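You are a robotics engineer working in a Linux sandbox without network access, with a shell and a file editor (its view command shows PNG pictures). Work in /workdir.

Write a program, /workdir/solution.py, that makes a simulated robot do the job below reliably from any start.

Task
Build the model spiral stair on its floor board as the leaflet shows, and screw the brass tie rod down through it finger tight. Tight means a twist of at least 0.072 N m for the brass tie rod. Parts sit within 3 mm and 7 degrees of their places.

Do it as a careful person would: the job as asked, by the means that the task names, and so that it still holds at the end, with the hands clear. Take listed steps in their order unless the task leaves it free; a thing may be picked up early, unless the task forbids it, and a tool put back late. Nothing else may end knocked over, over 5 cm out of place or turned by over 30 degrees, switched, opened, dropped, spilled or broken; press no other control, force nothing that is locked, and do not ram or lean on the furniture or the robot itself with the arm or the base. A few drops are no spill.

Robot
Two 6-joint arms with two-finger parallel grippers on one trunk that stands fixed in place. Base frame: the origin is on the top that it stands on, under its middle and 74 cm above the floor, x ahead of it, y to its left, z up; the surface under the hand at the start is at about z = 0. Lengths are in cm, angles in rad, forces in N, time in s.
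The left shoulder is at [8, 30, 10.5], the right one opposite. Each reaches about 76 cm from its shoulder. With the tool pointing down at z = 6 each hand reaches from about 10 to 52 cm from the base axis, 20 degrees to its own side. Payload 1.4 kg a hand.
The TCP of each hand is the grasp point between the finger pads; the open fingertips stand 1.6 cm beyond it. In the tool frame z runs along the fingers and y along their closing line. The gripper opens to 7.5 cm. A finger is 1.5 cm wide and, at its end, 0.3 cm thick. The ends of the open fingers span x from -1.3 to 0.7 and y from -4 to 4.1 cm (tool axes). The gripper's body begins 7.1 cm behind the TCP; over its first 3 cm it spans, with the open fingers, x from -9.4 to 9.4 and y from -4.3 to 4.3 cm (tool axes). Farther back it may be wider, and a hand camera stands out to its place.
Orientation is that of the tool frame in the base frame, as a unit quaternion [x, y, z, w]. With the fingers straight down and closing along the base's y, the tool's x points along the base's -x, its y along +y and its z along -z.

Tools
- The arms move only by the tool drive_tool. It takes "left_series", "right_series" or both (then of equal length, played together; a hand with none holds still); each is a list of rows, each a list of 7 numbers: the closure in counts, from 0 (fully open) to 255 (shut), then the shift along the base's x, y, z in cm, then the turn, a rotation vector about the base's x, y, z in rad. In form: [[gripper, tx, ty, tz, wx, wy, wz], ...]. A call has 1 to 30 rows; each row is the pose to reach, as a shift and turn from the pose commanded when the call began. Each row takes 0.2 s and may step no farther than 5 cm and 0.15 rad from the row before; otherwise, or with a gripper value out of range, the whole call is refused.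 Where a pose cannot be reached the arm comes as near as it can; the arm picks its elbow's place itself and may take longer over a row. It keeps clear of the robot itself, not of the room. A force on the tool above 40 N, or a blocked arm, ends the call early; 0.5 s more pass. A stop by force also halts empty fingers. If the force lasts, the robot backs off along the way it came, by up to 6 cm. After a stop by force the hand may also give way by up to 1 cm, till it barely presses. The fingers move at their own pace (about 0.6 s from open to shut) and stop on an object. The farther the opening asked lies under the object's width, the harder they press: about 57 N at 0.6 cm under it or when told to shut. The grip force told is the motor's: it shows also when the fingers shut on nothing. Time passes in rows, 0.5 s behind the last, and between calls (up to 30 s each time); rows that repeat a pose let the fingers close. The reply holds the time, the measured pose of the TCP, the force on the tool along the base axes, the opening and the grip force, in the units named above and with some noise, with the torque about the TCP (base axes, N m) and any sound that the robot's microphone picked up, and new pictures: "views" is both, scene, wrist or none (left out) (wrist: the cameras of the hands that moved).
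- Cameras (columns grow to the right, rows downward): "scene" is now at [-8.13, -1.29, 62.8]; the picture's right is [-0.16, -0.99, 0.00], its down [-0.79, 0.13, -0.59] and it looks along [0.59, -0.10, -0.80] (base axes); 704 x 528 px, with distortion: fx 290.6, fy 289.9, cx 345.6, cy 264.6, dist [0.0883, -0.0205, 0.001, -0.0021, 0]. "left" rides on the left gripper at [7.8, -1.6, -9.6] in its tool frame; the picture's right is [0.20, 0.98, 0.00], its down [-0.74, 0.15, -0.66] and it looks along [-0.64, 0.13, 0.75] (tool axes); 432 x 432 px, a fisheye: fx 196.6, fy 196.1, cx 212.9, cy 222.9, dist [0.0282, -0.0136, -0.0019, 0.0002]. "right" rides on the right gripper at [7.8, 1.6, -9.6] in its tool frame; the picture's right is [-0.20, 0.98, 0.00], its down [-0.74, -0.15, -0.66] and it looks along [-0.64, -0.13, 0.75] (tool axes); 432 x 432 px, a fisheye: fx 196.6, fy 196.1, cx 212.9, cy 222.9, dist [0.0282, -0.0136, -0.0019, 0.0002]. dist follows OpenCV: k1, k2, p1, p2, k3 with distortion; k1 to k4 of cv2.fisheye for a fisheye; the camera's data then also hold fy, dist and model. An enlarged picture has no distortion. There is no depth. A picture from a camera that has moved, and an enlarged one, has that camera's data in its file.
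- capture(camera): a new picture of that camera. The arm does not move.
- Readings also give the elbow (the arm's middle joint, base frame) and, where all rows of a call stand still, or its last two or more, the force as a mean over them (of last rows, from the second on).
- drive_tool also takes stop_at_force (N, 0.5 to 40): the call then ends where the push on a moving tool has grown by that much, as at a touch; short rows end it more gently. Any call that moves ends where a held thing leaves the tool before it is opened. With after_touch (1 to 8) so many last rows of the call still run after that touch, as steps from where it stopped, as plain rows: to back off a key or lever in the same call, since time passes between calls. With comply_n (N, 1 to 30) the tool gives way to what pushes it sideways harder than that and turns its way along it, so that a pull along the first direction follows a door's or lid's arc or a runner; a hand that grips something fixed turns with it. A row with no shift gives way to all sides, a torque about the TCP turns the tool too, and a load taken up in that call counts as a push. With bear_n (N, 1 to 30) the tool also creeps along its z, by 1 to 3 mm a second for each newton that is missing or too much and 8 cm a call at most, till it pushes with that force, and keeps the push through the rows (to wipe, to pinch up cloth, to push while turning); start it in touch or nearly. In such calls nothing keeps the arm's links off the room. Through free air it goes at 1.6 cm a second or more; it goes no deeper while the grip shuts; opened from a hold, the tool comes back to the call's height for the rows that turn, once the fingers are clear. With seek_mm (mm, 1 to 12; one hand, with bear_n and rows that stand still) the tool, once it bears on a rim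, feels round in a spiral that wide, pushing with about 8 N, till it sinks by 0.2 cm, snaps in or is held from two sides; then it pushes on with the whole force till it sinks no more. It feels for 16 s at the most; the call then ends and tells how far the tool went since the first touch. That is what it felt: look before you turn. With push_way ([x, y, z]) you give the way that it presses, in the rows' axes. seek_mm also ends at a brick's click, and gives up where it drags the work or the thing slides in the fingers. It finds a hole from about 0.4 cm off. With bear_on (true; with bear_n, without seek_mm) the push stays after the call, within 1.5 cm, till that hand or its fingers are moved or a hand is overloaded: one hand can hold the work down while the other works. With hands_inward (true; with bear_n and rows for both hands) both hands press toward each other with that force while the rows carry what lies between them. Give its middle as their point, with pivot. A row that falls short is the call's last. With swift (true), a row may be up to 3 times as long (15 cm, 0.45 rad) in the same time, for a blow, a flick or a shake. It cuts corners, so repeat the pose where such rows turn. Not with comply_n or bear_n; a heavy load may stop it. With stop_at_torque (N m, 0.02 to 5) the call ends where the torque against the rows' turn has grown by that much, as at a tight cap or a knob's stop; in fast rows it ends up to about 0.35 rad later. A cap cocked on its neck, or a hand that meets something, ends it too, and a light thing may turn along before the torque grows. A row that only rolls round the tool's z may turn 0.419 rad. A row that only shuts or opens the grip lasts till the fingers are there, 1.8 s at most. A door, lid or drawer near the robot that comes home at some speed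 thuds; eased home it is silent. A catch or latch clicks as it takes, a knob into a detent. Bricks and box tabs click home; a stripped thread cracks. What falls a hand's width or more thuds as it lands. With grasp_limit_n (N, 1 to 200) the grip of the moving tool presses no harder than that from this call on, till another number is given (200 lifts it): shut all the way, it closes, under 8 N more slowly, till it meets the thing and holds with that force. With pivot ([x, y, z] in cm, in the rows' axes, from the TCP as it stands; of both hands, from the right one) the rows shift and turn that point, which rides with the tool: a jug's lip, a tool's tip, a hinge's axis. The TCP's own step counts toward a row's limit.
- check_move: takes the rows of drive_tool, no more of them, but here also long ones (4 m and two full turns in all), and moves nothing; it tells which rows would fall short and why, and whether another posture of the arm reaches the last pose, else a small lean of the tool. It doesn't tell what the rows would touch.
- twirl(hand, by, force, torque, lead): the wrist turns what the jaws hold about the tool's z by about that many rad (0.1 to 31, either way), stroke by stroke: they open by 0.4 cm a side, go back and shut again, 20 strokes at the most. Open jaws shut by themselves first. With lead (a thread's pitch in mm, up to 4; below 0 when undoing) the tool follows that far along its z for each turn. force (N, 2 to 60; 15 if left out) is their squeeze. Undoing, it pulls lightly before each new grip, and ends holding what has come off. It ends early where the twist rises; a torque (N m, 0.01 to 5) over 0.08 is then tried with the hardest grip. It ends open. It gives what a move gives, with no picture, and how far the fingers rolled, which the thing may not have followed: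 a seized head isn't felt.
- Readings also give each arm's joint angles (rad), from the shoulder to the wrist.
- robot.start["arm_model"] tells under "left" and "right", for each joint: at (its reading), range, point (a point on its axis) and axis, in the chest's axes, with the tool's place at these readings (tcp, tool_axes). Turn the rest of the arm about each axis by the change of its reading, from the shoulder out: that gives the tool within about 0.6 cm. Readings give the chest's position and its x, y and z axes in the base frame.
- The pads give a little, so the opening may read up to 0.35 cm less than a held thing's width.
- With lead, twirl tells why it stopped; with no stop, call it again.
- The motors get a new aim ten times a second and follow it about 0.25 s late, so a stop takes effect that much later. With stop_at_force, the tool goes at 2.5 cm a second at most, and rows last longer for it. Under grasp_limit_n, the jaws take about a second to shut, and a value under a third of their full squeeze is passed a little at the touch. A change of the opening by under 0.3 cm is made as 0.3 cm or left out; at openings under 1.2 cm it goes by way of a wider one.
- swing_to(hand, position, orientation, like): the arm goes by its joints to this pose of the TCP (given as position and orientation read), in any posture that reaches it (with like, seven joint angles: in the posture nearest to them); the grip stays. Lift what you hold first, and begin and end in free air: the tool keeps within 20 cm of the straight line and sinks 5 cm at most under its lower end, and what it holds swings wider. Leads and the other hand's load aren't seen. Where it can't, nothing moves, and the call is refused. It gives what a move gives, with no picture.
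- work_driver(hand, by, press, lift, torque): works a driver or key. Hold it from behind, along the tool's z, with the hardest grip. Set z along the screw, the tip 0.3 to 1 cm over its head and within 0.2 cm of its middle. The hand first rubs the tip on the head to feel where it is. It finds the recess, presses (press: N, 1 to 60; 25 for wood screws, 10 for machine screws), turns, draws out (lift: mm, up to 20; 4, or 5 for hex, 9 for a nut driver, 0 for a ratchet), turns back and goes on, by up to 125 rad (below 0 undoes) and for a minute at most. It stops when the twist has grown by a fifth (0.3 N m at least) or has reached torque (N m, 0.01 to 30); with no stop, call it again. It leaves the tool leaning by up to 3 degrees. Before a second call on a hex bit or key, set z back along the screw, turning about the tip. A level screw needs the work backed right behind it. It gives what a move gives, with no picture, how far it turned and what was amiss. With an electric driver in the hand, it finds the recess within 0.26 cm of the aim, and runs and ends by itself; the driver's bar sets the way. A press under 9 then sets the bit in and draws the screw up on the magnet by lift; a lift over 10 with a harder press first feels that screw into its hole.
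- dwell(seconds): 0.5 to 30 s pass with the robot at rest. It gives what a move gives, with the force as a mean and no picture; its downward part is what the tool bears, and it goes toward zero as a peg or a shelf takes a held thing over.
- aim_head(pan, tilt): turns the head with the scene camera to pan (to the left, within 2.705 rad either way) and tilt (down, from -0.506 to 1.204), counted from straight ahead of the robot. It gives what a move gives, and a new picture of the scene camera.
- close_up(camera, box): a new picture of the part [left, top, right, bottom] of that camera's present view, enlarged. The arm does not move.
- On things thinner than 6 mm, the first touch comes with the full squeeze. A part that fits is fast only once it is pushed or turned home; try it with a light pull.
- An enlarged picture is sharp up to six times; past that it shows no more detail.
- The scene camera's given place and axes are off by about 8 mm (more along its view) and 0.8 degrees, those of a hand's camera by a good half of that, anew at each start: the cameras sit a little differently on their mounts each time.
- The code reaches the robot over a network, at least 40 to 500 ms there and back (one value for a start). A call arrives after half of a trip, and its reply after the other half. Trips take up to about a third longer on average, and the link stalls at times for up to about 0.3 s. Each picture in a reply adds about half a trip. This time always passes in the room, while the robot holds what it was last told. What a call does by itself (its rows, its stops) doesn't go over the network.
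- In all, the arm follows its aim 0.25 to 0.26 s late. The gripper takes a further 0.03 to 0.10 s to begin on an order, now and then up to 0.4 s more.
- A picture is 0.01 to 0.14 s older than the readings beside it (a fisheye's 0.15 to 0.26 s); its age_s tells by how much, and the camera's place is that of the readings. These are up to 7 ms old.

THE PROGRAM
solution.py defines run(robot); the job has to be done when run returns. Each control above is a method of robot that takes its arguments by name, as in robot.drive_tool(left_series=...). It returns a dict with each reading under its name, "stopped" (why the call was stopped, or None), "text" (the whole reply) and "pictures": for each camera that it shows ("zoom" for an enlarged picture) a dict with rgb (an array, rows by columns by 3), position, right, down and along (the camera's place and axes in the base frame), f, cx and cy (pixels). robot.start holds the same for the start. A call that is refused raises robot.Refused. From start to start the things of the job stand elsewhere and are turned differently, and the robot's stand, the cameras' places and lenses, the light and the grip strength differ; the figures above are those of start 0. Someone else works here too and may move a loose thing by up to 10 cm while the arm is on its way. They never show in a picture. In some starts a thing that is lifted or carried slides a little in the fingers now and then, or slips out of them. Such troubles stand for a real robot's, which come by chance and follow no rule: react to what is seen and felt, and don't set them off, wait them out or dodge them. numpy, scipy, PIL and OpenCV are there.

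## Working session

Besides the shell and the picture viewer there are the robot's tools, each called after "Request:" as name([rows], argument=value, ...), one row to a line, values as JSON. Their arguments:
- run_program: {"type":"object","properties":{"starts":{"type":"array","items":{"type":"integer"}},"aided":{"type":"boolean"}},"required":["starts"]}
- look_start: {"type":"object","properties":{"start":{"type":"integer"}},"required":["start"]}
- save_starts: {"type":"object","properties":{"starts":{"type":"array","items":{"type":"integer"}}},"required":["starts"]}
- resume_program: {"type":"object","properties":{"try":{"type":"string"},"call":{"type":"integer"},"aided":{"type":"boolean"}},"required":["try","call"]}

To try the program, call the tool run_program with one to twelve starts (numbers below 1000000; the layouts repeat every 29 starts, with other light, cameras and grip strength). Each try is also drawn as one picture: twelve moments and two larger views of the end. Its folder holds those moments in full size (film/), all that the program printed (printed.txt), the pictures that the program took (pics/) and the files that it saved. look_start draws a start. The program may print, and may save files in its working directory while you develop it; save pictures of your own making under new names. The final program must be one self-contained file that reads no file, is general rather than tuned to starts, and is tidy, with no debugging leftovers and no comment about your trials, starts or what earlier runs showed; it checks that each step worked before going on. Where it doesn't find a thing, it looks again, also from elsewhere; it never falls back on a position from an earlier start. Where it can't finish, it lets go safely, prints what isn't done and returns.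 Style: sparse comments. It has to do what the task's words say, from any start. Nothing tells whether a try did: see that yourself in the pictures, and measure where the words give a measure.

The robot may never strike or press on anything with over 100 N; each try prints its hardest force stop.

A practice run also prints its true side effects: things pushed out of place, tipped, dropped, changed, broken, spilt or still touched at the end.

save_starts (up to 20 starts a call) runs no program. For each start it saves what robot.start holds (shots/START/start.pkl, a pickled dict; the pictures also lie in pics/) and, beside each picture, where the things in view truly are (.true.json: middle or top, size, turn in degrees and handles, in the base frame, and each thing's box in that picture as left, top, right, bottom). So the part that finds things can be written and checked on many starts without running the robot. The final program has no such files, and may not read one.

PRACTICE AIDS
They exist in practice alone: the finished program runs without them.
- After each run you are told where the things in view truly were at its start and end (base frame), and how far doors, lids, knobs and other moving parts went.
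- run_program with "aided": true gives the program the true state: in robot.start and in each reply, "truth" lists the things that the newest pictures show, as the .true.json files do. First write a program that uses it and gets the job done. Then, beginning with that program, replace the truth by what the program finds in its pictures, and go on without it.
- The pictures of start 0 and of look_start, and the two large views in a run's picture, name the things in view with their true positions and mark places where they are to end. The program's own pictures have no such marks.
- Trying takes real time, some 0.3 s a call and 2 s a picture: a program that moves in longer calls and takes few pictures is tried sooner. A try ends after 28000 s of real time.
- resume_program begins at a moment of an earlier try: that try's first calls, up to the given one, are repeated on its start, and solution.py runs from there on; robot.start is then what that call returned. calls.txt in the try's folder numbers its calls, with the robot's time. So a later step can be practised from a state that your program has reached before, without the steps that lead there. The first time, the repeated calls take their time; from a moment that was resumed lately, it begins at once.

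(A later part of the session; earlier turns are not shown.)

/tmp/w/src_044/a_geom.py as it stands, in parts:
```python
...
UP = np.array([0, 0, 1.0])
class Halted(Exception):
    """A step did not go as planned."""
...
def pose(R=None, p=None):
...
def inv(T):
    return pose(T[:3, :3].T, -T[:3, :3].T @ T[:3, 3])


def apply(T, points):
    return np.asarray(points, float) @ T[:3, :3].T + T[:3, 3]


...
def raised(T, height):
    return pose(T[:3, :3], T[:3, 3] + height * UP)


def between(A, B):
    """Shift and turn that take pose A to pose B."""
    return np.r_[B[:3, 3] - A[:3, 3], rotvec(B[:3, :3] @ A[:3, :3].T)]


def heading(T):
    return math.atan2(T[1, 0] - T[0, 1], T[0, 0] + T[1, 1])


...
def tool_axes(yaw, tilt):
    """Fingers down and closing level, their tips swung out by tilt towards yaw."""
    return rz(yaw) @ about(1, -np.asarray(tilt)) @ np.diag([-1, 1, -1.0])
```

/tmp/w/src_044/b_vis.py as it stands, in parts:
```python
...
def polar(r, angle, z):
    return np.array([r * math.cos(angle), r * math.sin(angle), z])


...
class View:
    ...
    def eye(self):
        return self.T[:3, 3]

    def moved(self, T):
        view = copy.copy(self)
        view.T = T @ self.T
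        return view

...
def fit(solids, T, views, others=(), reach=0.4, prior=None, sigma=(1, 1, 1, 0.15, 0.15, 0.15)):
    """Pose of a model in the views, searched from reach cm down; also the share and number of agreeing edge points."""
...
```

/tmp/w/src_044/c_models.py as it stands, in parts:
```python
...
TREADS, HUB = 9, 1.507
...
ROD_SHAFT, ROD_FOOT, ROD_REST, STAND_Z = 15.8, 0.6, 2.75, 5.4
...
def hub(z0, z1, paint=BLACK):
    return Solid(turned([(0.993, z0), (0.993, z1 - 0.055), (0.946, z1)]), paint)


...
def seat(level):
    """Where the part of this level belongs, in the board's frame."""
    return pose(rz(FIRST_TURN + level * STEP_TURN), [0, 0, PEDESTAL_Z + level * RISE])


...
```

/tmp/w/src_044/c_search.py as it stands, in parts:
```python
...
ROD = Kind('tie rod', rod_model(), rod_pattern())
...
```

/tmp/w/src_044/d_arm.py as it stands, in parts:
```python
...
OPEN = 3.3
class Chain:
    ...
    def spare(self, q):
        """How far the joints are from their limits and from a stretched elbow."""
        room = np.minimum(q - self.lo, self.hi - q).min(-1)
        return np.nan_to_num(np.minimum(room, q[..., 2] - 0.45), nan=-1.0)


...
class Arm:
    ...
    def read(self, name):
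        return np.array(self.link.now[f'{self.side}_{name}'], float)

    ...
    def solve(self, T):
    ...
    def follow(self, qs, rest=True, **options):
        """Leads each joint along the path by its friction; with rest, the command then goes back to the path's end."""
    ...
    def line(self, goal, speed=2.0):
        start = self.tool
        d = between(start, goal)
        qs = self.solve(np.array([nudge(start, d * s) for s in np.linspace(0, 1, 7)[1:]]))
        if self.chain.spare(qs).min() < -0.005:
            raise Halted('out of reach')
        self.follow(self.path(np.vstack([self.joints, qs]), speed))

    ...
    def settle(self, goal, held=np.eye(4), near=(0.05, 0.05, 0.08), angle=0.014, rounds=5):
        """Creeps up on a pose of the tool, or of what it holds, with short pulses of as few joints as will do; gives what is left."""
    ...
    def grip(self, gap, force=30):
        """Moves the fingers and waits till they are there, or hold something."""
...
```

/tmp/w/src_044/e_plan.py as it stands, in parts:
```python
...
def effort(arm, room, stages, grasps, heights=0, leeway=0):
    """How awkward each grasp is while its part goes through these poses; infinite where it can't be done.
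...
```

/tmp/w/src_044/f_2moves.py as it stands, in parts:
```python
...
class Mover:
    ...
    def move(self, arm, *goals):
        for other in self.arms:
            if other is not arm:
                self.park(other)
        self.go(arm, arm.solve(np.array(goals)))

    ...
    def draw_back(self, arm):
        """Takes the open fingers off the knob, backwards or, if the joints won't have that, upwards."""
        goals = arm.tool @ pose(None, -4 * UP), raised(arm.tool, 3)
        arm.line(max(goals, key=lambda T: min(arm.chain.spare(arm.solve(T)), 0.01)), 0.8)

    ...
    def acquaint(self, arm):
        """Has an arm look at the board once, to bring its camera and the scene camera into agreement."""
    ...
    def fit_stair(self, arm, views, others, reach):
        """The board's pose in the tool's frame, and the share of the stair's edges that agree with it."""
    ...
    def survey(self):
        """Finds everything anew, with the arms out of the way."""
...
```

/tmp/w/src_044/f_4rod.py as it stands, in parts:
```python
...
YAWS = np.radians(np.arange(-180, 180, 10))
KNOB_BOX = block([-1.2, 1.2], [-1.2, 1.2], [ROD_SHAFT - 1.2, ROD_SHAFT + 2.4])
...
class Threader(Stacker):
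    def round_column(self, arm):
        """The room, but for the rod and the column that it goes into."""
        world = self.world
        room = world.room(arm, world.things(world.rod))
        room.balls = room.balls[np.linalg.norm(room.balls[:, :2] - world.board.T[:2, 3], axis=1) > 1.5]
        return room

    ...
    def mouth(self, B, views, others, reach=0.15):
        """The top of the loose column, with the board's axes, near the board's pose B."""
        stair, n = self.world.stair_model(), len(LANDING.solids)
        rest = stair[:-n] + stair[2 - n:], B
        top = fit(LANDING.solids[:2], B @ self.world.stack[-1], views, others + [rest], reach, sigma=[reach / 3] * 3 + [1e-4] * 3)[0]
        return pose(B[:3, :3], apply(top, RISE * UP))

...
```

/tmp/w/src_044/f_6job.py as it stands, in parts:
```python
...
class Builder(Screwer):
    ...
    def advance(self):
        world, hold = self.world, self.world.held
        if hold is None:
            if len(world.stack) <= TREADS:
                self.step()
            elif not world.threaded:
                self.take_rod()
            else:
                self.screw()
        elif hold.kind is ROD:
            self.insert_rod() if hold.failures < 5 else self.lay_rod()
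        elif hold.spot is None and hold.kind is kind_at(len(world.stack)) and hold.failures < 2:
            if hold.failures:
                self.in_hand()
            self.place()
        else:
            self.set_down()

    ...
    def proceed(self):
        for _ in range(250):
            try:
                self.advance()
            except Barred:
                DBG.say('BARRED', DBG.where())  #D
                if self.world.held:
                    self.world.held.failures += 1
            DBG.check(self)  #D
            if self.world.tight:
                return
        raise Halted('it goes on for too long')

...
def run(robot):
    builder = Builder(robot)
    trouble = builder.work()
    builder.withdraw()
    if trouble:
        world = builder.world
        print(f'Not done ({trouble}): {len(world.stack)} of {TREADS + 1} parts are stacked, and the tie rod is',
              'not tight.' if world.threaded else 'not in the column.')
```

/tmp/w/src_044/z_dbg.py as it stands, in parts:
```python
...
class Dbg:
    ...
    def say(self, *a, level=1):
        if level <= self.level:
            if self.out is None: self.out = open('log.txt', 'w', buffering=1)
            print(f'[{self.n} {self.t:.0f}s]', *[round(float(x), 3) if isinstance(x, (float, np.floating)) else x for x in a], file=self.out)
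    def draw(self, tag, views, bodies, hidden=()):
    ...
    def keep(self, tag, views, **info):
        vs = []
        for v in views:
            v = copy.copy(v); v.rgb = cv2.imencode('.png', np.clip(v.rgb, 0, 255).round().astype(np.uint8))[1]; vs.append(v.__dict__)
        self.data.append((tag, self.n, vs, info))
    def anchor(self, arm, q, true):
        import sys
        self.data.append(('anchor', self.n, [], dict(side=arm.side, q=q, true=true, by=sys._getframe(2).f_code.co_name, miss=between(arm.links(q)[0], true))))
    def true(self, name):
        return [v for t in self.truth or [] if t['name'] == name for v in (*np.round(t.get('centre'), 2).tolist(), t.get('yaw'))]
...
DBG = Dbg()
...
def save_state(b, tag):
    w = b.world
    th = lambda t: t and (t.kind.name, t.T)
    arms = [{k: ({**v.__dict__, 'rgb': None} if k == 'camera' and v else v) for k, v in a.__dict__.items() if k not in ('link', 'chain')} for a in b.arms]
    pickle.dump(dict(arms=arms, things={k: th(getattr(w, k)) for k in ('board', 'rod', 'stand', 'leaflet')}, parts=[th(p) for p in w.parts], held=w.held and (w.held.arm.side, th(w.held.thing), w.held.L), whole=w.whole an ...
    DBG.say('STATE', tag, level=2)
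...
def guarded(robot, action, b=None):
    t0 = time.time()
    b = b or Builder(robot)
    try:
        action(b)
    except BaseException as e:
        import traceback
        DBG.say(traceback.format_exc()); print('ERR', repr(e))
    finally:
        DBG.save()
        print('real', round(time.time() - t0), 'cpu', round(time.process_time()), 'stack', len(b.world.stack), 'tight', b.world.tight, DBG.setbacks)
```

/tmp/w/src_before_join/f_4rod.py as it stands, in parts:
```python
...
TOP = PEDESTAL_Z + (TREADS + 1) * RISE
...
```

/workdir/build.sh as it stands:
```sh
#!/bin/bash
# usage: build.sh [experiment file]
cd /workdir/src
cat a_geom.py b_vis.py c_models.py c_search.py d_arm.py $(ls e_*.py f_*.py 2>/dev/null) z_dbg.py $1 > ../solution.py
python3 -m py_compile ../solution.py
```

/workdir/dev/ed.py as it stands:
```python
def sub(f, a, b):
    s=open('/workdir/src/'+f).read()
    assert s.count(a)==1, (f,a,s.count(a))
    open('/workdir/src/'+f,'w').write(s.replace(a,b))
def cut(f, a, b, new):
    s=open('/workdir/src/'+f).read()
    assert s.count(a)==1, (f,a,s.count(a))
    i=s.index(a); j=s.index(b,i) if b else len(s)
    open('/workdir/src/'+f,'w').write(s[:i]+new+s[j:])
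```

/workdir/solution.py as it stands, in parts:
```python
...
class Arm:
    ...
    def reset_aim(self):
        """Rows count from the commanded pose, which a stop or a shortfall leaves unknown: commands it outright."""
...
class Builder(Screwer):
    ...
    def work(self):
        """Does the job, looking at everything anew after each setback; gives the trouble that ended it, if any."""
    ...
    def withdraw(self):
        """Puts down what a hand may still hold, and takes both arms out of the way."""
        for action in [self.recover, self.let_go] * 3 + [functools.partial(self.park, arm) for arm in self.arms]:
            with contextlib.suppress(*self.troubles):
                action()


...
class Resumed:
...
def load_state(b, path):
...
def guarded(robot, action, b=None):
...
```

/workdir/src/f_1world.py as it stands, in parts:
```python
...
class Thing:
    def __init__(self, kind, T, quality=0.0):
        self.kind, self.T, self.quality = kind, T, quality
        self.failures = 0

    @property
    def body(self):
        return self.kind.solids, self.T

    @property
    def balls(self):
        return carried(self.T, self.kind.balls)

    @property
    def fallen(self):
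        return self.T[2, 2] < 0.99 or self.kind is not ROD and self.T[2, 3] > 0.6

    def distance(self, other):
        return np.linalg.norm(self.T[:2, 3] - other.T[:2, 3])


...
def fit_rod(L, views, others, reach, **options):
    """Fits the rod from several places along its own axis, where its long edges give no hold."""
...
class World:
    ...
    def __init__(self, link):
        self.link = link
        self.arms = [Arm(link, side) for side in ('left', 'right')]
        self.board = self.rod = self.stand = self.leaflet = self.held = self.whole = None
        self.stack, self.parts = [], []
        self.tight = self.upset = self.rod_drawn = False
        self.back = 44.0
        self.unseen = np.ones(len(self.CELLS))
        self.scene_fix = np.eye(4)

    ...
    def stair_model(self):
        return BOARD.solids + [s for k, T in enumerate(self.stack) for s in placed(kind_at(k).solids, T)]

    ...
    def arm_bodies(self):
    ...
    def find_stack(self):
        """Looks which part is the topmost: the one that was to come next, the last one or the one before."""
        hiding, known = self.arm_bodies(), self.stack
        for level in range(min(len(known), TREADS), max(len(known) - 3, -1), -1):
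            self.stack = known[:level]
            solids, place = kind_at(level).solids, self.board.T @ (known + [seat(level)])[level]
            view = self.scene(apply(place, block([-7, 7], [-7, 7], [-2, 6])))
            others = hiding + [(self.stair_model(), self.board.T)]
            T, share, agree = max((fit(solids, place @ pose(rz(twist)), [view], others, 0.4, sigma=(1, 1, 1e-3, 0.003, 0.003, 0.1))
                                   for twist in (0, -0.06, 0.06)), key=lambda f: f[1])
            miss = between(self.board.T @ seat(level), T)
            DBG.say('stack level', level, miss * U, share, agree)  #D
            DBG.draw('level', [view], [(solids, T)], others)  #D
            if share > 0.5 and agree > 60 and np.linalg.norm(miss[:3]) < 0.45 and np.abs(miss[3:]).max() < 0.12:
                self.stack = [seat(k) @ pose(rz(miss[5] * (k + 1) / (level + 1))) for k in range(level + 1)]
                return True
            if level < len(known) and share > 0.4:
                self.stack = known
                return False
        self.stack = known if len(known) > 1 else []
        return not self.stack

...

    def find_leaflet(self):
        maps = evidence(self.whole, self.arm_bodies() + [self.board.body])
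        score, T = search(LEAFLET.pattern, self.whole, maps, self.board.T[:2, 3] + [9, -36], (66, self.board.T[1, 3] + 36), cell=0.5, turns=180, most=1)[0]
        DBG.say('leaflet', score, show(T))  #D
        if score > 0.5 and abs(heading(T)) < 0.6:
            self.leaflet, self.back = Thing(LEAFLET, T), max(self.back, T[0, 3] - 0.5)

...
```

```bash
cd /workdir && cat src/e_plan.py; grep -n "def round_column" -A12 src/f_4rod.py; grep -n "def mouth" -A14 src/f_4rod.py; sed -n 1,60p src/c_models.py
```

```text
# ---------------------------------------------------------------- keeping clear

@functools.lru_cache(None)
def hand_shape(side, gap):
    """Six-sided blocks that hold the fingers, the gripper and its camera: their planes and their corners."""
    g, cam = gap / 2, 1.7 if side == 'right' else -1.7
    fingers = np.vstack([block([-0.7, 0.45], [-g - 0.25, g + 0.25], [1.6]), block([-6.5, 0.45], [-g - 2.4, g + 2.4], [-4.8])])
    pieces = [fingers, block([-8.5, 0.7], [-g - 2.5, g + 2.5], [-7, -4.6]), block([-9.4, 0.9], [-4.5, 4.5], [-10.1, -6.3]),
              block([-9, -1], [-4, 4], [-17, -10]), block([-1, 7], [cam / 2 - 1.3, cam / 2 + 1.3], [-14.5, -10]),
              block([6.4, 10], [cam - 1.7, cam + 1.7], [-12, -8.4])]
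    solids = [Solid(points, HAND) for points in pieces]
    return np.vstack([s.normals for s in solids]), np.hstack([s.offsets for s in solids]), np.vstack(pieces)


def hand_distance(points, shape):
    outside = np.maximum(points @ shape[0].T - shape[1], 0)
    return np.sqrt(np.square(outside).reshape(len(points), len(shape[1]) // 6, 6).sum(2).min(1))


def strung(a, b, radius):
    n = int(np.linalg.norm(np.subtract(b, a)) / (0.6 * radius)) + 2
    return np.c_[np.linspace(a, b, n), np.full(n, radius)]


class Room:
    """Obstacles as balls, over a floor that things not yet seen may reach up to, and in front of the leaning leaflets."""
    CLUTTER, LEAFLET_SLOPE = 2.5, 0.5

    def __init__(self, balls, body, floor, back, bases):
        self.balls, self.body, self.floor, self.back, self.bases = balls, body, floor, back, bases

    def clearance(self, arm, qs, gap, load=None, low=False):
        """Least distance at each row of joint angles. With low, fingers and load may go down to the table,
        and it is left to the robot to judge a close pass of its own body."""
        T, joints = arm.links(np.atleast_2d(qs))
        R, p = T[:, :3, :3], T[:, :3, 3]
        shape = hand_shape(arm.side, round(gap, 1))
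        corners = shape[2] if load is None else np.vstack([load[:, :3], shape[2]])
        span = np.linalg.norm(corners - [0, 0, -6], axis=1).max() + 4
        along = np.linspace(0, 1, 6)[:, None, None]
        upper, *fore = (joints[:, k] + along * (joints[:, k + 1] - joints[:, k]) for k in range(4))

        def beside(balls, limb, radius):
            tall = balls[balls[:, 2] + balls[:, 3] > limb[..., 2].min() - 10]
            return (cdist(limb.reshape(-1, 3), tall[:, :3]) - tall[:, 3]).min(1, initial=10).reshape(len(limb), -1).min(0) - radius

        def distance(balls):
            least = np.full(len(T), 4.0)
            i, j = np.nonzero(cdist(p - 6 * R[:, :, 2], balls[:, :3]) - balls[:, 3] < span)
            local = np.einsum('nk,nkl->nl', balls[j, :3] - p[i], R[i])
            apart = hand_distance(local, shape)
            if load is not None and len(local):
                apart = np.minimum(apart, cdist(local, load[:, :3]).min(1) - load[0, 3])
            np.minimum.at(least, i, apart - balls[j, 3])
            return np.minimum(least, beside(balls, np.vstack(fore), 4.2))

        # The robot keeps its hand cameras wide of the arms' bases.
        lens = np.linspace([9.8, 2, -11.1], [10.5, 2, -5], 3) * [1, -np.sign(arm.chain.base[1]), 1] @ R.transpose(0, 2, 1) + p[:, None]
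        lens[..., 2] = np.maximum(lens[..., 2] - 8.6, 0)
        lens = (np.linalg.norm(lens[:, None] - self.bases[:, None], axis=3) - [7.4, 5.9, 4.4]).min((1, 2))
        folded = hand_distance(np.einsum('snk,nkl->snl', upper - p, R).reshape(-1, 3), shape).reshape(6, -1).min(0) - 4.0
        own = np.min([distance(self.body), lens, folded], 0)
        outer = np.hstack([corners @ R.transpose(0, 2, 1) + p[:, None], joints[:, 4:] + [3.8, 0, -2]])
        return np.min([distance(self.balls), beside(self.balls, upper[2:], 5.4), np.maximum(own, 0.35 + 0.13 * own) if low else own,
                       outer[:, -33 if low else 0:, 2].min(1) - (self.CLUTTER if low else self.floor),
                       (self.back + self.LEAFLET_SLOPE * outer[..., 2] - outer[..., 0]).min(1)], 0)

    def route(self, arm, goal, gap, load=None):
        """Corners of a free path through joint space, or None."""
        start = arm.joints
        rng = np.random.default_rng(1)
        ends = np.array([start, goal])
        at_ends = self.clearance(arm, ends, gap, load)

        def apart(A, B):
            return (cdist(arm.chain.fk(A)[:, :3, 3], arm.chain.fk(B)[:, :3, 3]) + 12 * cdist(A, B, 'chebyshev'))

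        def free(qs, margin):
            need = np.minimum(margin, (at_ends - 0.3 + 0.12 * apart(qs, ends)).min(1))
            return self.clearance(arm, qs, gap, load) >= need

        for margin, count in ((2.5, 0), (2.5, 250), (2.0, 600), (1.2, 900)):
            share = np.clip(rng.uniform(-0.5, 1.5, (count, 1)), 0, 1)
            T = arm.chain.fk(start + share * (goal - start))
            spread = rng.choice([3, 6, 12], count)[:, None]
            T[:, :3, 3] += np.c_[rng.normal(size=(count, 2)) * spread, rng.uniform(0, 14, count)]
            out = rz(np.arctan2(T[:, 1, 3] - arm.chain.base[1], T[:, 0, 3] - arm.chain.base[0]))
            T[:, :3, :3] = (out @ about(1, -rng.uniform(0, 0.5, count)) @ rz(rng.normal(size=count) * 0.3)
                            @ out.transpose(0, 2, 1) @ T[:, :3, :3])
            vias = arm.chain.ik(T)
            vias = vias[arm.chain.spare(vias) > 0.06]
            nodes = np.vstack([ends, vias[free(vias, margin + 0.3)][:200] if len(vias) else vias])
            cost = apart(nodes, nodes) + 8
            checked = set()
            for _ in range(350):
                lengths, before = dijkstra(cost, indices=1, return_predecessors=True)
                if np.isinf(lengths[0]):
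                    break
                way = [0]
                while way[-1] != 1:
                    way.append(before[way[-1]])
                for a, b in zip(way, way[1:]):
                    if (a, b) not in checked:
                        if not free(np.linspace(nodes[a], nodes[b], 2 + int(cost[a, b] / 2)), margin).all():
                            cost[a, b] = cost[b, a] = np.inf
                            break
                        checked.add((a, b))
                else:
                    return nodes[way[1:]]
        return None


# ---------------------------------------------------------------- grasps

Grasps = collections.namedtuple('Grasps', 'poses cost puts')


def standing_grasps(kind):
    """All ways to take a standing part: tool poses in the part's frame, each with a cost of its own.
    Those by the handrail serve only to move it to a better place."""
    tilts = np.linspace(-0.42, 0.7, 9)
    yaw, tilt = (a.ravel() for a in np.meshgrid(np.radians(np.arange(0, 360, 12)), tilts))
    middle, half = np.mean(kind.fan), np.ptp(kind.fan) / 2
    over_plate = np.abs(np.abs(wrap(yaw - middle)) - np.pi / 2) < half + 0.55
    height = np.where(over_plate, 0.6, 0.35) + np.maximum(0, -0.29 * np.cos(tilt) - 1.29 * np.sin(tilt))
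    corner = np.c_[-0.4 * np.cos(yaw), -0.4 * np.sin(yaw), height]
    T = np.array([pose(R, c - R @ [0.4, 0, 1.6]) for R, c in zip(tool_axes(yaw, tilt), corner)])
    railing = kind.balls[kind.balls[:, 2] > 0.8]
    railing = railing[np.hypot(railing[:, 0], railing[:, 1]) > 4, :3]
    room = np.array([min(hand_distance(apply(inv(raised(t, h)), railing), hand_shape(side, OPEN)).min()
                         for h in (0, 1.5, 3) for side in ('left', 'right')) for t in T])
    hidden = np.clip(np.abs(wrap(yaw + np.pi - middle + 0.25)) - 1.7, 0, 2)
    cost = 3 * np.abs(tilt - 0.42) + 6 * np.clip(0.27 - tilt, 0, 1) + 0.6 * over_plate + 0.9 * hidden + 1 / np.clip(room, 0.1, 2.5)

    side, lean = (a.ravel() for a in np.meshgrid([-np.pi / 2, np.pi / 2], np.linspace(-1, 1, 9) * (0.64 if kind is TREAD else 0.3)))
    rail = [pose(R, polar(6, *kind.post) - R @ [-0.4, 0, 0.5]) for R in tool_axes(kind.post[0] + side, lean)]
    poses = np.vstack([T[room > 0.7], rail])
    return Grasps(poses, np.r_[cost[room > 0.7], 5 + 2 * np.abs(lean)], poses)


def finger_room(tool, points, gap=OPEN, heights=(0, 0.7, 1.5, 3, 5)):
    """The least distance of the fingers from these points, with the tool at these heights over its pose."""
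    local = apply(inv(tool), points - np.multiply.outer(heights, UP)[:, None])
    return min((local @ s.normals.T - s.offsets).max(-1).min() for s in gripper_model(gap))


def setting(kind, grasp):
    """The pose over its place in which a part so held is let go, as near upright as the hand can bring it; and the cost."""
    leans = tool_axes(0, np.linspace(-0.7, 0.8, 16))[:, None] @ about(0, np.linspace(-0.6, 0.6, 13))
    ups = leans[..., 2, :].reshape(-1, 3) @ grasp[:3, :3].T
    hand = np.vstack([hand_shape(side, OPEN)[2][-32:] for side in ('left', 'right')])
    part, fingers, body = ((points @ ups.T).min(0) for points in (kind.skin, apply(grasp, FINGERTIPS), apply(grasp, hand)))
    height = np.max([-part, 0.4 - fingers, Room.CLUTTER + 0.4 - body], 0)
    cost = 6 * np.square(np.arccos(np.clip(ups[:, 2], -1, 1))) + 2.5 * (height + part)
    return pose(onto(ups[cost.argmin()], UP), height[cost.argmin()] * UP), cost.min()


def fallen_grasps(kind, T):
    """Ways to take a part that lies at T by its hub or its post, each with the tool's pose for putting it on its feet."""
    turns = tool_axes(*(a.ravel() for a in np.meshgrid(*[np.radians(np.arange(0, 360, 10))] * 2)))
    sites = [(z * UP, 2.4) for z in (0.75, 1.15)] + [(polar(6, kind.post[0], z), 0.7) for z in (1.5, 2.8, 4.2)]
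    poses, costs, puts, skin = [], [], [], apply(T, kind.skin)
    for (site, width), R in itertools.product(sites, turns[(T[:3, :3] @ turns)[:, 2, 2] < -0.7]):
        grasp = pose(R, site - R @ [-0.3, 0, 0.95])
        if apply(T @ grasp, FINGERTIPS)[:, 2].min() < 0.1 or finger_room(T @ grasp, skin, width, [0]) < 0.08:
            continue
        room = finger_room(T @ grasp, skin)
        if room > 0.15:
            rest, cost = setting(kind, grasp)
            poses.append(grasp)
            puts.append(rest @ grasp)
            costs.append(cost + 0.4 / room + 1.5 * by_rail(grasp) + 2 * (finger_room(puts[-1], kind.skin) < 0.1))
    return Grasps(np.reshape(poses, (-1, 4, 4)), np.array(costs), np.reshape(puts, (-1, 4, 4)))


def by_rail(grasps):
    return np.hypot(grasps[..., 0, 3], grasps[..., 1, 3]) > 4


def hover(grasps):
    """How far the hand goes straight down to a part, and up with it."""
    return np.where(by_rail(grasps), 4.0, 8.0)


GRASPS = {kind: standing_grasps(kind) for kind in (TREAD, LANDING)}
FINGERTIPS = np.vstack([s.points for s in gripper_model(OPEN)])


def effort(arm, room, stages, grasps, heights=0, leeway=0):
    """How awkward each grasp is while its part goes through these poses; infinite where it can't be done.
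    Leeway, from 0 to 1, gives up the margins."""
    tools = np.array(stages)[:, None] @ grasps
    tools[..., 2, 3] += heights
    qs = arm.solve(tools)
    spare = arm.chain.spare(qs).min(0) + 0.1 * leeway
    clear = np.zeros(len(grasps))
    ok = spare > 0.07
    for q in arm.barred:
        ok &= np.abs(qs - q).max(2).min(0) > 0.07
    if ok.any():
        clear[ok] = room.clearance(arm, qs[:, ok].reshape(-1, 6), OPEN, low=True).reshape(len(stages), -1).min(0) + 0.45 * leeway
    reach = np.linalg.norm(stages[0][:2, 3] - arm.chain.base[:2])
    cost = 0.25 / np.clip(spare, 0.01, 0.4) + 2 / np.clip(clear, 0.01, 3) + (max(reach - 34, 0) / 9) ** 2
    return np.where(ok & (clear > 0.2), cost, np.inf)


def lift_effort(arm, room, T, grasps, leeway=0):
    """As effort, with more where something would hide the part's hub from the hand's camera."""
    cost = effort(arm, room, [T] * 3, grasps, np.outer([0, 0.4, 1], hover(grasps)), leeway)
    ok, hub = np.isfinite(cost), apply(T, HUB_MIDDLE)
    near = room.balls[np.linalg.norm(room.balls[:, :3] - hub, axis=1) < 15]
    if ok.any() and len(near):
        sightlines = np.linspace(hub, (raised(T, 2.5) @ grasps[ok] @ arm.camera.T)[:, :3, 3], 10)
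        free = (cdist(sightlines.reshape(-1, 3), near[:, :3]) - near[:, 3]).min(1).reshape(10, -1).min(0)
        cost[ok] += 5 * (free < 0.4)
    return cost
15:    def round_column(self, arm):
16-        """The room, but for the rod and the column that it goes into."""
17-        world = self.world
18-        room = world.room(arm, world.things(world.rod))
19-        room.balls = room.balls[np.linalg.norm(room.balls[:, :2] - world.board.T[:2, 3], axis=1) > 1.5]
20-        return room
21-
22-    def threading(self, arm, grasps, leeway):
23-        """The effort of lowering the rod through the column with the best of these grasps, and its first and last yaw."""
24-        world, room = self.world, self.round_column(arm)
25-        axis = world.board.T[:3, 3]
26-        cost = np.array([effort(arm, room, [pose(None, axis + h * UP)], grasps, 0, leeway) for h in np.linspace(TOP + 0.6, ROD_REST + 0.3, 9)])
27-        sightline = axis - world.whole.eye
144:    def mouth(self, B, views, others, reach=0.15):
145-        """The top of the loose column, with the board's axes, near the board's pose B."""
146-        stair, n = self.world.stair_model(), len(LANDING.solids)
147-        rest = stair[:-n] + stair[2 - n:], B
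148-        top = fit(LANDING.solids[:2], B @ self.world.stack[-1], views, others + [rest], reach, sigma=[reach / 3] * 3 + [1e-4] * 3)[0]
149-        return pose(B[:3, :3], apply(top, RISE * UP))
150-
151-    def sight_rod(self, arm, L, reach=0.5, correct=True):
152-        """The held rod and the column's mouth, both in the tool's frame."""
153-        world = self.world
154-        stair, B = world.stair_model(), inv(arm.tool) @ world.board.T
155-        views = self.rod_views(arm, L)
156-        B = fit(stair, B, views[:1], [arm.body(), (ROD.solids, L)], reach)[0]
157-        views.append(arm.look(apply(B, MOUTH_BOX), 1.0))
158-        L, held, _ = fit_rod(L, views, [arm.body(), (stair, B)], 0.3)
# ---------------------------------------------------------------- the parts and the gripper

STEP_TURN, RISE, SPIGOT = math.radians(30), 1.49, 0.6
FIRST_TURN, FLOOR_Z, PEDESTAL_Z = math.radians(150), 2.0, 3.19
TREADS, HUB = 9, 1.507
HUB_MIDDLE = HUB / 2 * UP
TOP = PEDESTAL_Z + (TREADS + 1) * RISE
ROD_SHAFT, ROD_FOOT, ROD_REST, STAND_Z = 15.8, 0.6, 2.75, 5.4
ROD_LYING = pose(about(1, 1.53), [-9, 0, 0.15])


def capped(top, side):
    return lambda n: top if n[2] > 0.3 else side


def bore(z):
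    return Solid(turned([(0.222, z - 0.01), (0.222, z + 0.003)], 20), BORE)


def spigot(z, turn):
    profile = [(0.503, z), (0.503, z + SPIGOT - 0.125), (0.396, z + SPIGOT)]
    return [Solid(turned(profile, 4, turn + np.pi / 4), capped(STEEL, SHINY)), bore(z + SPIGOT)]


def hub(z0, z1, paint=BLACK):
    return Solid(turned([(0.993, z0), (0.993, z1 - 0.055), (0.946, z1)]), paint)


def plate(a0, a1):
    arc = np.linspace(a0, a1, 2 + int((a1 - a0) / 0.1))
    return [Solid([polar(r, a, z) for z in heights for r, angles in ((5.61, arc), (0.62, (a0, a1))) for a in angles], paint)
            for heights, paint in (((0.12, 0.34), capped(WOOD, EDGE)), ((0, 0.12), BLACK))]


def railing(posts, angles, heights):
    line = [polar(6.0, a, z) for a, z in zip(angles, heights)]
    solids = [Solid(tube(a, b, 0.139, 20), WOOD) for a, b in zip(line, line[1:])]
    for a in posts:
        solids.append(Solid(tube(polar(6.0, a, 0.3), polar(6.0, a, np.interp(a, angles, heights)), 0.094, 20), BLACK))
        solids.append(Solid(block([5.5, 6.12], [-0.13, 0.13], [0, 0.3]) @ rz(a).T, BLACK, outline=False))
    return solids


def tread_model():
    angles = np.linspace(-0.236, 0.236, 5)
    return ([hub(0, HUB)] + spigot(HUB, STEP_TURN) + plate(-STEP_TURN / 2, STEP_TURN / 2)
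            + railing([0], angles, 5.785 + RISE * angles / STEP_TURN))


def landing_model():
    angles = np.r_[np.linspace(-0.236, 0.264, 5), np.linspace(0.39, 1.01, 6)]
    return ([hub(0, HUB, capped(SLATE, BLACK)), bore(HUB)] + plate(-STEP_TURN / 2, 2 * STEP_TURN)
            + railing([0, 0.436, 0.873], angles, np.minimum(5.785 + RISE * angles / STEP_TURN, 6.55)))


def board_model():
    mat = block([3.4, 6.77], [-1.08, 1.08], [FLOOR_Z, FLOOR_Z + 0.05]) @ rz(math.radians(115.4)).T
    return [Solid(block([-9, 9], [-8.98, 8.93], [0, FLOOR_Z]), capped(FLOOR, PLINTH)),
            Solid(block([7.97, 9], [-9, 8.97], [FLOOR_Z, 6.27]), WALL),
            Solid(block([-2.03, 7.97], [-9, -7.95], [FLOOR_Z, 6.27]), WALL),
```

```bash
cd /workdir && cat dev/an56.py; grep -E "STROKE|turn plan|STATE crank" runs/044_start117/log.txt | cut -c1-150 | head -40; tail -3 runs/044_start117/calls.txt
```

```text
exec(open('/workdir/dev/lib.py').read())
import sys
from multiprocessing import Pool
def twist(v, B, gap, L):
    hid=[(gripper_model(round(gap,1)),np.eye(4)),(ROD.solids,L)]
    low=BOARD.solids+[s for k in range(4) for s in placed(TREAD.solids,seat(k))]
    up=[s for k in range(4,10) for s in placed(kind_at(k).solids,seat(k))]
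    B2,sh,_=fit(low,B,[v],hid+[(up,B)],0.3,sigma=(0.1,0.1,0.1,0.01,0.01,0.05))
    k=9
    rest=BOARD.solids+[s for j in range(10) if j!=k for s in placed(kind_at(j).solids,seat(j))]
    best=max((fit(kind_at(k).solids,B@seat(k)@pose(rz(t)),[v],hid+[(rest,B)],0.25,sigma=(0.03,0.03,0.03,0.003,0.003,0.1)) for t in (-0.1,-0.05,0,0.05,0.1)),key=lambda f:f[2])
    return np.degrees(wrap(heading(inv(B2@seat(k))@best[0])))
def one(run):
    log,data=load(run)
    tw=[twist(vs[0],i['B'],i['gap'],i['L']) for t,n,vs,i in data if t=='knob']
    return run+' '+' '.join(f'{t:.0f}'+(' |' if j==5 else '') for j,t in enumerate(tw))
runs=sorted(os.path.basename(r) for p in sys.argv[1:] for r in glob.glob(f'/workdir/runs/{p}_start*'))
with Pool(4) as p:
    for r in p.imap(one,runs): print(r,flush=True)
[525 657s] turn plan -2.299 right 0.7 [100.   0.]
[546 688s] STATE crank
[552 703s] STROKE 100 gap 0.504 grip 1.46 16.4 stopped False M [-0.08  0.04  0.06] [] [] []
[556 718s] STROKE 100 gap 0.485 grip 1.46 17.1 stopped False M [-0.11  0.02  0.04] [] [] []
[560 731s] STROKE 99 gap 0.466 grip 1.5 16.4 stopped False M [-0.05  0.    0.03] [] [] []
[565 745s] STROKE 99 gap 0.446 grip 1.48 16.3 stopped False M [-0.03  0.04  0.04] [] [] []
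[572 761s] STROKE 99 gap 0.412 grip 1.46 17.0 stopped False M [-0.11 -0.02  0.07] [] [] []
[578 776s] STROKE 99 gap 0.387 grip 1.46 16.6 stopped False M [-0.01 -0.03  0.05] [] [] []
[582 789s] STROKE 100 gap 0.368 grip 1.5 16.8 stopped False M [-0.08 -0.01  0.02] [] [] []
[587 804s] STROKE 99 gap 0.349 grip 1.46 17.3 stopped False M [ 0.   -0.02  0.05] [] [] []
[592 819s] STROKE 100 gap 0.329 grip 1.46 17.0 stopped False M [-0.02  0.    0.02] [] [] []
[596 831s] STROKE 99 gap 0.31 grip 1.48 16.3 stopped False M [-0.02  0.01  0.03] [] [] []
[601 845s] STROKE 100 gap 0.291 grip 1.46 17.5 stopped False M [-0.01  0.03  0.02] [] [] []
[607 862s] STROKE 100 gap 0.271 grip 1.46 16.6 stopped False M [ 0.01 -0.06  0.02] [] [] []
[613 879s] STROKE 100 gap 0.252 grip 1.5 16.2 stopped False M [-0.03 -0.03  0.04] [] [] []
[617 891s] STROKE 99 gap 0.233 grip 1.48 16.5 stopped False M [0.02 0.02 0.06] [] [] []
[624 907s] STROKE 99 gap 0.179 grip 1.45 32.9 stopped False M [-0.04  0.09  0.09] [] [] []
[631 925s] STROKE 100 gap 0.145 grip 1.45 34.4 stopped False M [-0.1  -0.01  0.04] [] [] []
[638 941s] STROKE 99 gap 0.119 grip 1.46 35.5 stopped False M [-0.05 -0.03  0.07] [] [] []
[644 955s] STROKE 99 gap 0.099 grip 1.45 32.2 stopped False M [-0.19  0.05  0.07] [] [] []
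[651 971s] STROKE 99 gap 0.088 grip 1.45 34.8 stopped False M [0.03 0.05 0.06] [] [] []
[658 988s] STROKE 99 gap 0.072 grip 1.46 34.4 stopped False M [0.04 0.   0.05] [] [] []
[665 1005s] STROKE 99 gap 0.059 grip 1.45 32.3 stopped False M [-0.1   0.08  0.04] [] [] []
[671 1022s] STROKE 99 gap 0.045 grip 1.43 37.9 stopped False M [ 0.   -0.02  0.04] [] [] []
[678 1033s] STROKE 11 gap 0.036 grip 1.45 33.9 stopped True M [-0.04  0.12  0.  ] [] [] []
[685 1039s] STROKE 4 gap 0.039 grip 1.45 38.2 stopped True M [-0.04  0.12  0.13] [] [] []
689 1044.2 s check_move
690 1050.7 s drive_tool
691 1051.7 s drive_tool
```

```bash
cd /workdir && cp src/f_5screw.py /tmp/w/f_5screw_old.py && cat > src/f_5screw.py <<'E'
# ---------------------------------------------------------------- screwing the rod down

PITCH, TIGHT = 0.07, 0.13


def turning_grasp(yaw, tilt):
    """As knob_grasp, but with the fingertips above the knob's underside, clear of the column."""
    R = tool_axes(yaw, tilt)
    return pose(R, polar(-0.2, yaw, ROD_SHAFT + 0.37) - R @ [0.4, 0, 1.6])


class Crank:
    """One hand's way round the knob, clockwise from the first yaw to the last."""

    def __init__(self, world, arm, tilt, yaws):
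        self.world, self.arm, self.tilt = world, arm, tilt
        self.first, self.middle, self.last = np.linspace(*yaws, 3)

    @property
    def yaw(self):
        return heading(self.arm.tool @ inv(turning_grasp(0, self.tilt)))

    def grasp(self, yaw, height=0.0):
        return raised(self.world.rod.T, height) @ turning_grasp(yaw, self.tilt)

    def swing(self, goal, height=0.0, hop=0.0, stride=0.12, **options):
        """Goes round to a yaw at a height over the grasp, and by hop higher on the way."""
        shares = np.linspace(0, 1, 2 + int(abs(goal - self.yaw) / stride))[1:]
        yaws, heights = self.yaw + shares * (goal - self.yaw), height + np.interp(shares, [0.7, 1], [hop, 0])
        qs = self.arm.solve(np.array([self.grasp(*place) for place in zip(yaws, heights)]))
        if not self.arm.chain.spare(qs).min() > -0.02:
            raise Halted('the knob is out of reach')
        self.arm.follow(qs, **options)

    def shut(self, yaw, force, height=0.0, width=1.45):
        """Grips; tells whether the fingers hold something of this width."""
        self.arm.settle(self.grasp(yaw, height), near=(0.15, 0.15, 0.11), angle=0.035, rounds=3)
        self.arm.grip(0, force)
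        return abs(self.arm.gap - width) < 0.2

    def stroke(self, press):
        """Turns the gripped knob; tells whether the twist ended that."""
        try:
            self.swing(self.last, -press, stride=0.09, stop_at_torque=TIGHT)
        except Halted as stop:
            if 'torque' in str(stop):
                return True
            if 'left the tool' not in str(stop):
                raise
        return False


class Screwer(Threader):
    straightened = 0

    def plan_turn(self, depth):
        """The widest run of yaws through which a hand can turn the knob, and reach so far below it."""
        plans = []
        stages = [pose(None, self.world.board.T[:3, 3] + (TOP - ROD_SHAFT + h) * UP) for h in (-depth, 0.4, 1.3)]
        for arm, tilt in itertools.product(self.arms, (0.3, 0.4, 0.45, 0.5, 0.6, 0.7)):
            room = self.round_column(arm, 1.5 + 2.5 * depth)
            cost = effort(arm, room, stages, np.array([turning_grasp(yaw, tilt) for yaw in YAWS]))
            for i, j in itertools.combinations(range(len(YAWS)), 2):
                if j - i > 2:
                    plans.append((cost[i:j + 1].max() + 6 * tilt - min(j - i, 10), arm, tilt, YAWS[[j, i]]))
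        cost, *plan = min(plans, key=lambda p: p[0])
        DBG.say('turn plan', cost, plan[0].side, plan[1], np.degrees(plan[2]))  #D
        if np.isinf(cost):
            raise Halted('the knob is out of reach')
        return Crank(self.world, *plan)

    def sight_knob(self, arm, reach=0.5):
        """Corrects the arm by the knob; gives the gap between the knob and the column."""
        world = self.world
        stair, rod = world.stair_model(), inv(world.board.T) @ world.rod.T
        views = [arm.look()]
        B = self.fit_stair(arm, views, [arm.body(), (ROD.solids, inv(arm.tool) @ world.rod.T)], reach)[0]
        views.append(arm.look(apply(B @ rod, KNOB_BOX), 1.3))
        B, share, _ = fit(stair, B, views, [arm.body(), (ROD.solids, B @ rod)], 0.25)
        B = self.mouth(B, views, [arm.body(), (ROD.solids, B @ rod)], 0.3) @ pose(None, -TOP * UP)
        local, others = [v.moved(inv(B)) for v in views], [(arm.body()[0], inv(B)), (stair, np.eye(4))]
        rod, own, _ = fit_rod(rod, local, others, reach * 0.6, sigma=(0.02, 0.02, 1, 1e-4, 1e-4, 1e-4))
        knob = apply(rod, ROD_SHAFT * UP)
        DBG.say('sight knob', knob - TOP * UP, 'in hand', apply(B @ rod, [0, 0, ROD_SHAFT + 0.55]), share, own, 'innov', between(arm.tool @ raised(B, 0) @ pose(None, TOP * UP), raised(world.board.T, TOP)) * U)  #D
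        DBG.draw('knob', views, [(ROD.solids, B @ rod), (stair, B)], [arm.body()])  #D
        DBG.keep('knob', views, L=B @ rod, B=B, gap=arm.gap)  #D
        if share < 0.45 or own < 0.4:
            raise Halted('the knob is not to be seen')
        arm.anchor(B @ pose(None, knob * [1, 1, 0]), world.board.T)
        return knob[2] - TOP

    def believe(self, gap):
        self.world.rod.T = pose(None, self.world.board.T[:3, 3] + (TOP - ROD_SHAFT + max(gap, 0)) * UP)
        return gap

    def reach_knob(self, depth=0.0):
        """Takes a hand over the knob and once along its way round it; gives that way, and the gap under the knob."""
        crank = self.plan_turn(depth)
        arm, height = crank.arm, 0.7
        self.acquaint(arm)
        self.move(arm, crank.grasp(crank.middle, height) @ pose(None, -4 * UP))
        self.believe(self.sight_knob(arm, 1.5))
        arm.line(crank.grasp(crank.middle, height), 1.2)
        self.sight_knob(arm)
        for yaw in np.linspace(crank.last, crank.first, 4):
            crank.swing(yaw, height)
            gap = self.sight_knob(arm)
        return crank, self.believe(gap)

    def screw(self):
        """Turns the knob in strokes till it lies on the column and twice running stops the hand by its twist."""
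        crank, start = self.reach_knob()
        arm, gap, stops, turned, look = crank.arm, start, 0, 0.0, True
        save_state(self, 'crank')  #D
        while turned < 16 * 2 * np.pi:
            crank.swing(crank.first, hop=0.4)
            if look or gap < 0.2 or self.rng.random() < 0.3:
                gap = self.believe(0.5 * gap + 0.5 * self.sight_knob(arm))
            press = min(0.1 + 0.01 * turned, 0.3) if gap > start - 0.12 and gap > 0.3 else 0
            stopped = crank.shut(crank.first, 20 if gap > 0.2 else 40) and crank.stroke(press)
            angle = crank.first - crank.yaw
            DBG.say('STROKE', round(np.degrees(angle)), 'gap', gap, 'grip', arm.gap, arm.read('gripper_force'), 'stopped', stopped, 'M', arm.read('wrist_torque'), DBG.true('brass tie rod'), DBG.true('stair landing')[-1:], DBG.true('stair floor board'))  #D
            arm.grip(OPEN, 20)
            stops = stops + 1 if stopped and (angle < 0.7 or not stops) else 0
            if stops >= 2 and gap < 0.17:
                self.world.tight = True
                self.draw_back(arm)
                return
            if stops > 4:
                raise Halted('the tie rod binds before it is down')
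            gap = self.believe(gap - PITCH * angle / (2 * np.pi))
            turned, look = turned + max(angle, 1.0), angle < crank.first - crank.last - 0.2
        raise Halted('the tie rod does not come tight')

    def straighten(self):
        """Slackens the rod, and turns the landing back to its place by its hub."""
        world, depth = self.world, 1.0
        self.straightened += 1
        if self.straightened > 6:
            raise Halted('the stair stays twisted')
        crank, gap = self.reach_knob(depth)
        arm, height = crank.arm, -depth - max(gap, 0)
        if world.tight:
            world.tight = False
            crank.swing(crank.last, hop=0.4)
            self.sight_knob(arm)
            if crank.shut(crank.last, 40):
                crank.swing(crank.first, stride=0.06)
            DBG.say('SLACKENED', np.degrees(crank.yaw - crank.last), arm.gap)  #D
            arm.grip(OPEN, 20)
        crank.swing(crank.middle, hop=0.4)
        self.sight_knob(arm)
        arm.line(crank.grasp(crank.middle, height), 0.7)
        if crank.shut(crank.middle, 20, height, 1.95):
            DBG.say('STRAIGHTEN from', np.degrees(crank.yaw), 'by', -np.degrees(world.twist), arm.gap)  #D
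            crank.swing(crank.yaw - world.twist, height, stride=0.03)
        DBG.say('STRAIGHTENED', np.degrees(crank.yaw), arm.gap)  #D
        arm.grip(OPEN, 20)
        self.draw_back(arm)
E
cat > /tmp/w/e2.py <<'E'
exec(open('/workdir/dev/ed.py').read())
sub('f_4rod.py','def round_column(self, arm):','def round_column(self, arm, radius=1.5):')
sub('f_4rod.py','world.board.T[:2, 3], axis=1) > 1.5]\n        return room','world.board.T[:2, 3], axis=1) > radius]\n        return room')
sub('f_1world.py','self.tight = self.upset = self.rod_drawn = False','self.tight = self.done = self.upset = self.rod_drawn = False')
sub('f_1world.py','''        hiding, known = self.arm_bodies(), self.stack
''','''        hiding, known, threaded = self.arm_bodies(), self.stack, self.threaded
''')
sub('f_1world.py','for twist in (0, -0.06, 0.06)), key=lambda f: f[1])','for twist in (0, -0.06, 0.06, -0.13, 0.13)), key=lambda f: f[1])')
sub('f_1world.py','np.abs(miss[3:]).max() < 0.12:','np.abs(miss[3:]).max() < 0.12 + 0.015 * level:')
sub('f_1world.py','if level < len(known) and share > 0.4:','if level < len(known) and (share > 0.4 or threaded):')
sub('f_1world.py','''    def find_leaflet(self):''','''    @property
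    def twist(self):
        """How far the landing is turned from its place by the play of the hubs."""
        return heading(inv(seat(TREADS)) @ self.stack[TREADS])

    def find_leaflet(self):''')
sub('f_6job.py','''            else:
                self.screw()
''','''            elif abs(world.twist) > min(0.08 + 0.01 * self.straightened, 0.115):
                self.straighten()
                self.survey()
            elif not world.tight:
                self.screw()
                self.survey()
            else:
                world.done = True
''')
sub('f_6job.py','''            if self.world.tight:
                return
''','''            if self.world.done:
                return
''')
sub('f_6job.py','''            if self.world.tight:
                return None
''','''            if self.world.done:
                return None
''')
cut('f_6job.py','''        print(f'Not done ({trouble})''',None,'''        rod = 'tight' if world.tight else 'not tight' if world.threaded else 'not in the column'
        print(f'Not done ({trouble}): {len(world.stack)} of {TREADS + 1} parts are stacked, and the tie rod is {rod}.')
''')
sub('z_dbg.py',"'tight', b.world.tight, DBG.setbacks)","'tight', b.world.tight, 'twist', len(b.world.stack) > TREADS and round(math.degrees(b.world.twist), 1), b.straightened, DBG.setbacks)")
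E
python3 /tmp/w/e2.py; cat src/x_exp20.py src/x_full.py; grep -n "YAWS *=" src/*.py; ls runs/044_start117/*.pkl | tail -3; tail -12 runs/044_start117/log.txt | cut -c1-200;  tail -5 runs/044_start125/log.txt | cut -c1-200; tail -8 runs/044_start125/calls.txt
```

```text
def run(robot):
    b = Builder(Resumed(robot, 105))
    load_state(b, '/workdir/runs/041_start105/state_0422.pkl')
    def action(b):
        for arm in b.arms:
            arm.aim = arm.joints; arm.reset_aim()
        DBG.patience = 4
        b.world.rod_drawn = True; b.world.held = None
        b.wake = b.recover
        print(b.work()); b.withdraw()
    guarded(robot, action, b)
def run(robot):
    DBG.patience = 9
    def action(b):
        print(b.work()); b.withdraw()
    guarded(robot, action)
src/f_4rod.py:3:YAWS = np.radians(np.arange(-180, 180, 10))
runs/044_start117/state_0687.pkl
runs/044_start117/state_crank.pkl
runs/044_start117/state_over.pkl
[669 1010s]     settle [-0.78 -0.82  0.05 -0.11  0.    0.23]
[671 1022s] STROKE 99 gap 0.045 grip 1.43 37.9 stopped False M [ 0.   -0.02  0.04] [] [] []
[675 1027s] sight knob [0.04 0.01 0.05] in hand [0.15 0.08 1.51] 0.637 0.668 innov [ 0.4   0.04  0.07  0.07  0.05 -0.03]
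[675 1027s]     settle [-0.64 -0.7   0.41 -0.08 -0.2   0.36]
[677 1032s] STOPPED stopped in row 3 (right hand): the torque grew by the amount asked; the commanded pose is now the measured one
[678 1033s] STROKE 11 gap 0.036 grip 1.45 33.9 stopped True M [-0.04  0.12  0.  ] [] [] []
[682 1035s] sight knob [0.04 0.01 0.05] in hand [0.18 0.14 1.59] 0.645 0.649 innov [ 0.48  0.35 -0.1  -0.02 -0.02 -0.1 ]
[682 1035s]     settle [-1.25 -0.48 -0.28 -0.3  -0.2   0.49]
[684 1039s] STOPPED stopped in row 3 (right hand): the torque grew by the amount asked; the commanded pose is now the measured one
[685 1039s] STROKE 4 gap 0.039 grip 1.45 38.2 stopped True M [-0.04  0.12  0.13] [] [] []
[687 1043s] STATE 0687
[688 1044s] route right 1 [[23.0, -54.0, 25.0]]
[803 1300s]       pulse [ 0.    0.    0.   10.89  4.09  0.  ] got [-0.56  0.04 -0.39  1.2   1.15 -0.33] slack [ 0.    0.    0.   28.   18.07  0.  ]
[805 1303s] STOPPED stopped in row 4 (right hand): the torque grew by the amount asked; the commanded pose is now the measured one
[806 1304s] STROKE 14 gap 0.007 grip 1.44 36.0 stopped True M [0.   0.09 0.01] [] [] []
[808 1308s] STATE 0808
[809 1310s] route right 1 [[22.0, -54.0, 25.0]]
804 1301.6 s drive_tool
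805 1303.3 s drive_tool
806 1304.3 s swing_to
807 1305.4 s drive_tool
808 1308.3 s drive_tool
809 1309.5 s drive_tool
810 1309.7 s check_move
811 1316.0 s drive_tool
```

Request:
save_starts(starts=[117,125])

```text
shots/117: start.pkl, pics/000_scene.true.json, pics/000_right.true.json, pics/000_left.true.json
shots/125: start.pkl, pics/000_scene.true.json, pics/000_right.true.json, pics/000_left.true.json
```

```bash
cd /workdir && cat > src/x_exp21.py <<'E'
def run(robot):
    start, state = (117, '0687') if robot.start['t'] < 1200 else (125, '0808')
    b = Builder(Resumed(robot, start))
    load_state(b, f'/workdir/runs/044_start{start}/state_{state}.pkl')
    def action(b):
        for arm in b.arms:
            arm.aim = arm.joints; arm.reset_aim()
        DBG.patience = 4
        b.world.rod_drawn = b.world.tight = True; b.world.held = None
        b.wake = lambda: None
        print(b.work()); b.withdraw()
    guarded(robot, action, b)
E
./build.sh x_exp21.py; python3 dev/undef.py solution.py | grep -v "unused local"
```

```text
unused globals ['os', 'run', 'standing_grasps']
unused methods []
```

Request:
resume_program(try="044_start117", call=687)

```text
start 117: the program ran to its end; ended at 1206 s after 113 calls; force stops 0; side effects: none; picture: runs/046_start117/film.png
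truly, at the start (base frame, cm): stair floor board middle [34.3, 4.5, 3.2], turned -96.0 degrees; stair tread middle [15.9, 17.3, 3.3], turned -27.0 degrees; stair tread middle [44.2, 33.5, 3.3], turned 93.0 degrees; stair tread middle [20.5, 27.8, 3.3], turned -159.0 degrees; stair tread middle [42.5, 22.4, 3.3], turned -67.0 degrees; stair tread middle [18.5, 3.6, 3.3], turned -156.0 degrees; stair tread middle [32.8, 25.0, 3.3], turned 71.0 degrees; stair tread middle [15.8, -9.5, 3.3], turned -126.0 degrees; stair tread middle [22.4, 46.3, 3.3], turned 158.0 degrees; stair landing middle [40.4, -12.4, 3.4], turned -91.0 degrees; brass tie rod middle [25.4, 39.1, 9.6], turned 90.0 degrees; red doll t-shirt middle [35.8, -37.8, 2.0], its own corners (two of the hem, then the upper outer ends) [[31.4, -35.7, 0.1], [34.6, -36.1, 0.2], [29.6, -34.8, 0.3], [38.9, -43.2, 0.1]], the middle of its top edge [36.6, -30.9, 0.2], 28% lying open; leaflet middle [62.4, 14.0, 13.3], turned -90.0 degrees; fire log pack middle [35.0, 55.0, 0.9], turned -82.0 degrees; brick panel pack middle [24.5, 55.0, 0.8], turned -10.0 degrees; brown card box right lid wing middle [32.5, 65.9, 0.2], turned to 0.0 degrees (shut 90.0, open 0.0)
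truly, at the end (base frame, cm): stair floor board middle [34.2, 4.5, 3.2], turned -95.0 degrees; stair tread middle [33.9, 1.9, 12.5], turned -95.0 degrees; stair tread middle [35.2, 2.2, 14.0], turned -65.0 degrees; stair tread middle [32.0, 6.0, 6.5], turned 145.0 degrees; stair tread middle [31.8, 3.5, 9.5], turned -155.0 degrees; stair tread middle [36.3, 3.0, 15.5], turned -35.0 degrees; stair tread middle [31.6, 4.8, 8.0], turned 175.0 degrees; stair tread middle [36.4, 5.7, 18.5], turned 27.0 degrees; stair tread middle [32.6, 2.4, 11.0], turned -125.0 degrees; stair tread middle [36.7, 4.4, 17.0], turned -3.0 degrees; stair landing middle [34.0, 7.7, 20.0], turned 56.0 degrees; brass tie rod middle [34.2, 4.5, 11.3], turned 74.0 degrees; brick panel pack middle [24.5, 55.0, 0.8], turned -10.0 degrees; brown card box right back ear middle [23.8, 64.8, 0.2], turned to 0.0 degrees (shut 90.0, open 0.0); fire log pack middle [35.0, 55.0, 0.9], turned -82.0 degrees; brown card box right side middle [14.8, 64.8, 0.2], turned to -0.0 degrees (shut 90.0, open 0.0)
truly, parts that move: brown card box right lid wing turns from 90 (shut) to 0 (open) degrees: 0 at the start, 0 to 0 on the way, 0 at the end; brown card box right back ear turns from 90 (shut) to 0 (open) degrees: 0 at the start, 0 to 0 on the way, 0 at the end; brown card box right side turns from 90 (shut) to 0 (open) degrees: -0 at the start, -0 to -0 on the way, -0 at the end; brown card box right front ear turns from 90 (shut) to 0 (open) degrees: -0 at the start, -0 to -0 on the way, -0 at the end
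None
real 401 cpu 31 stack 10 tight True twist 4.0 1 []
```

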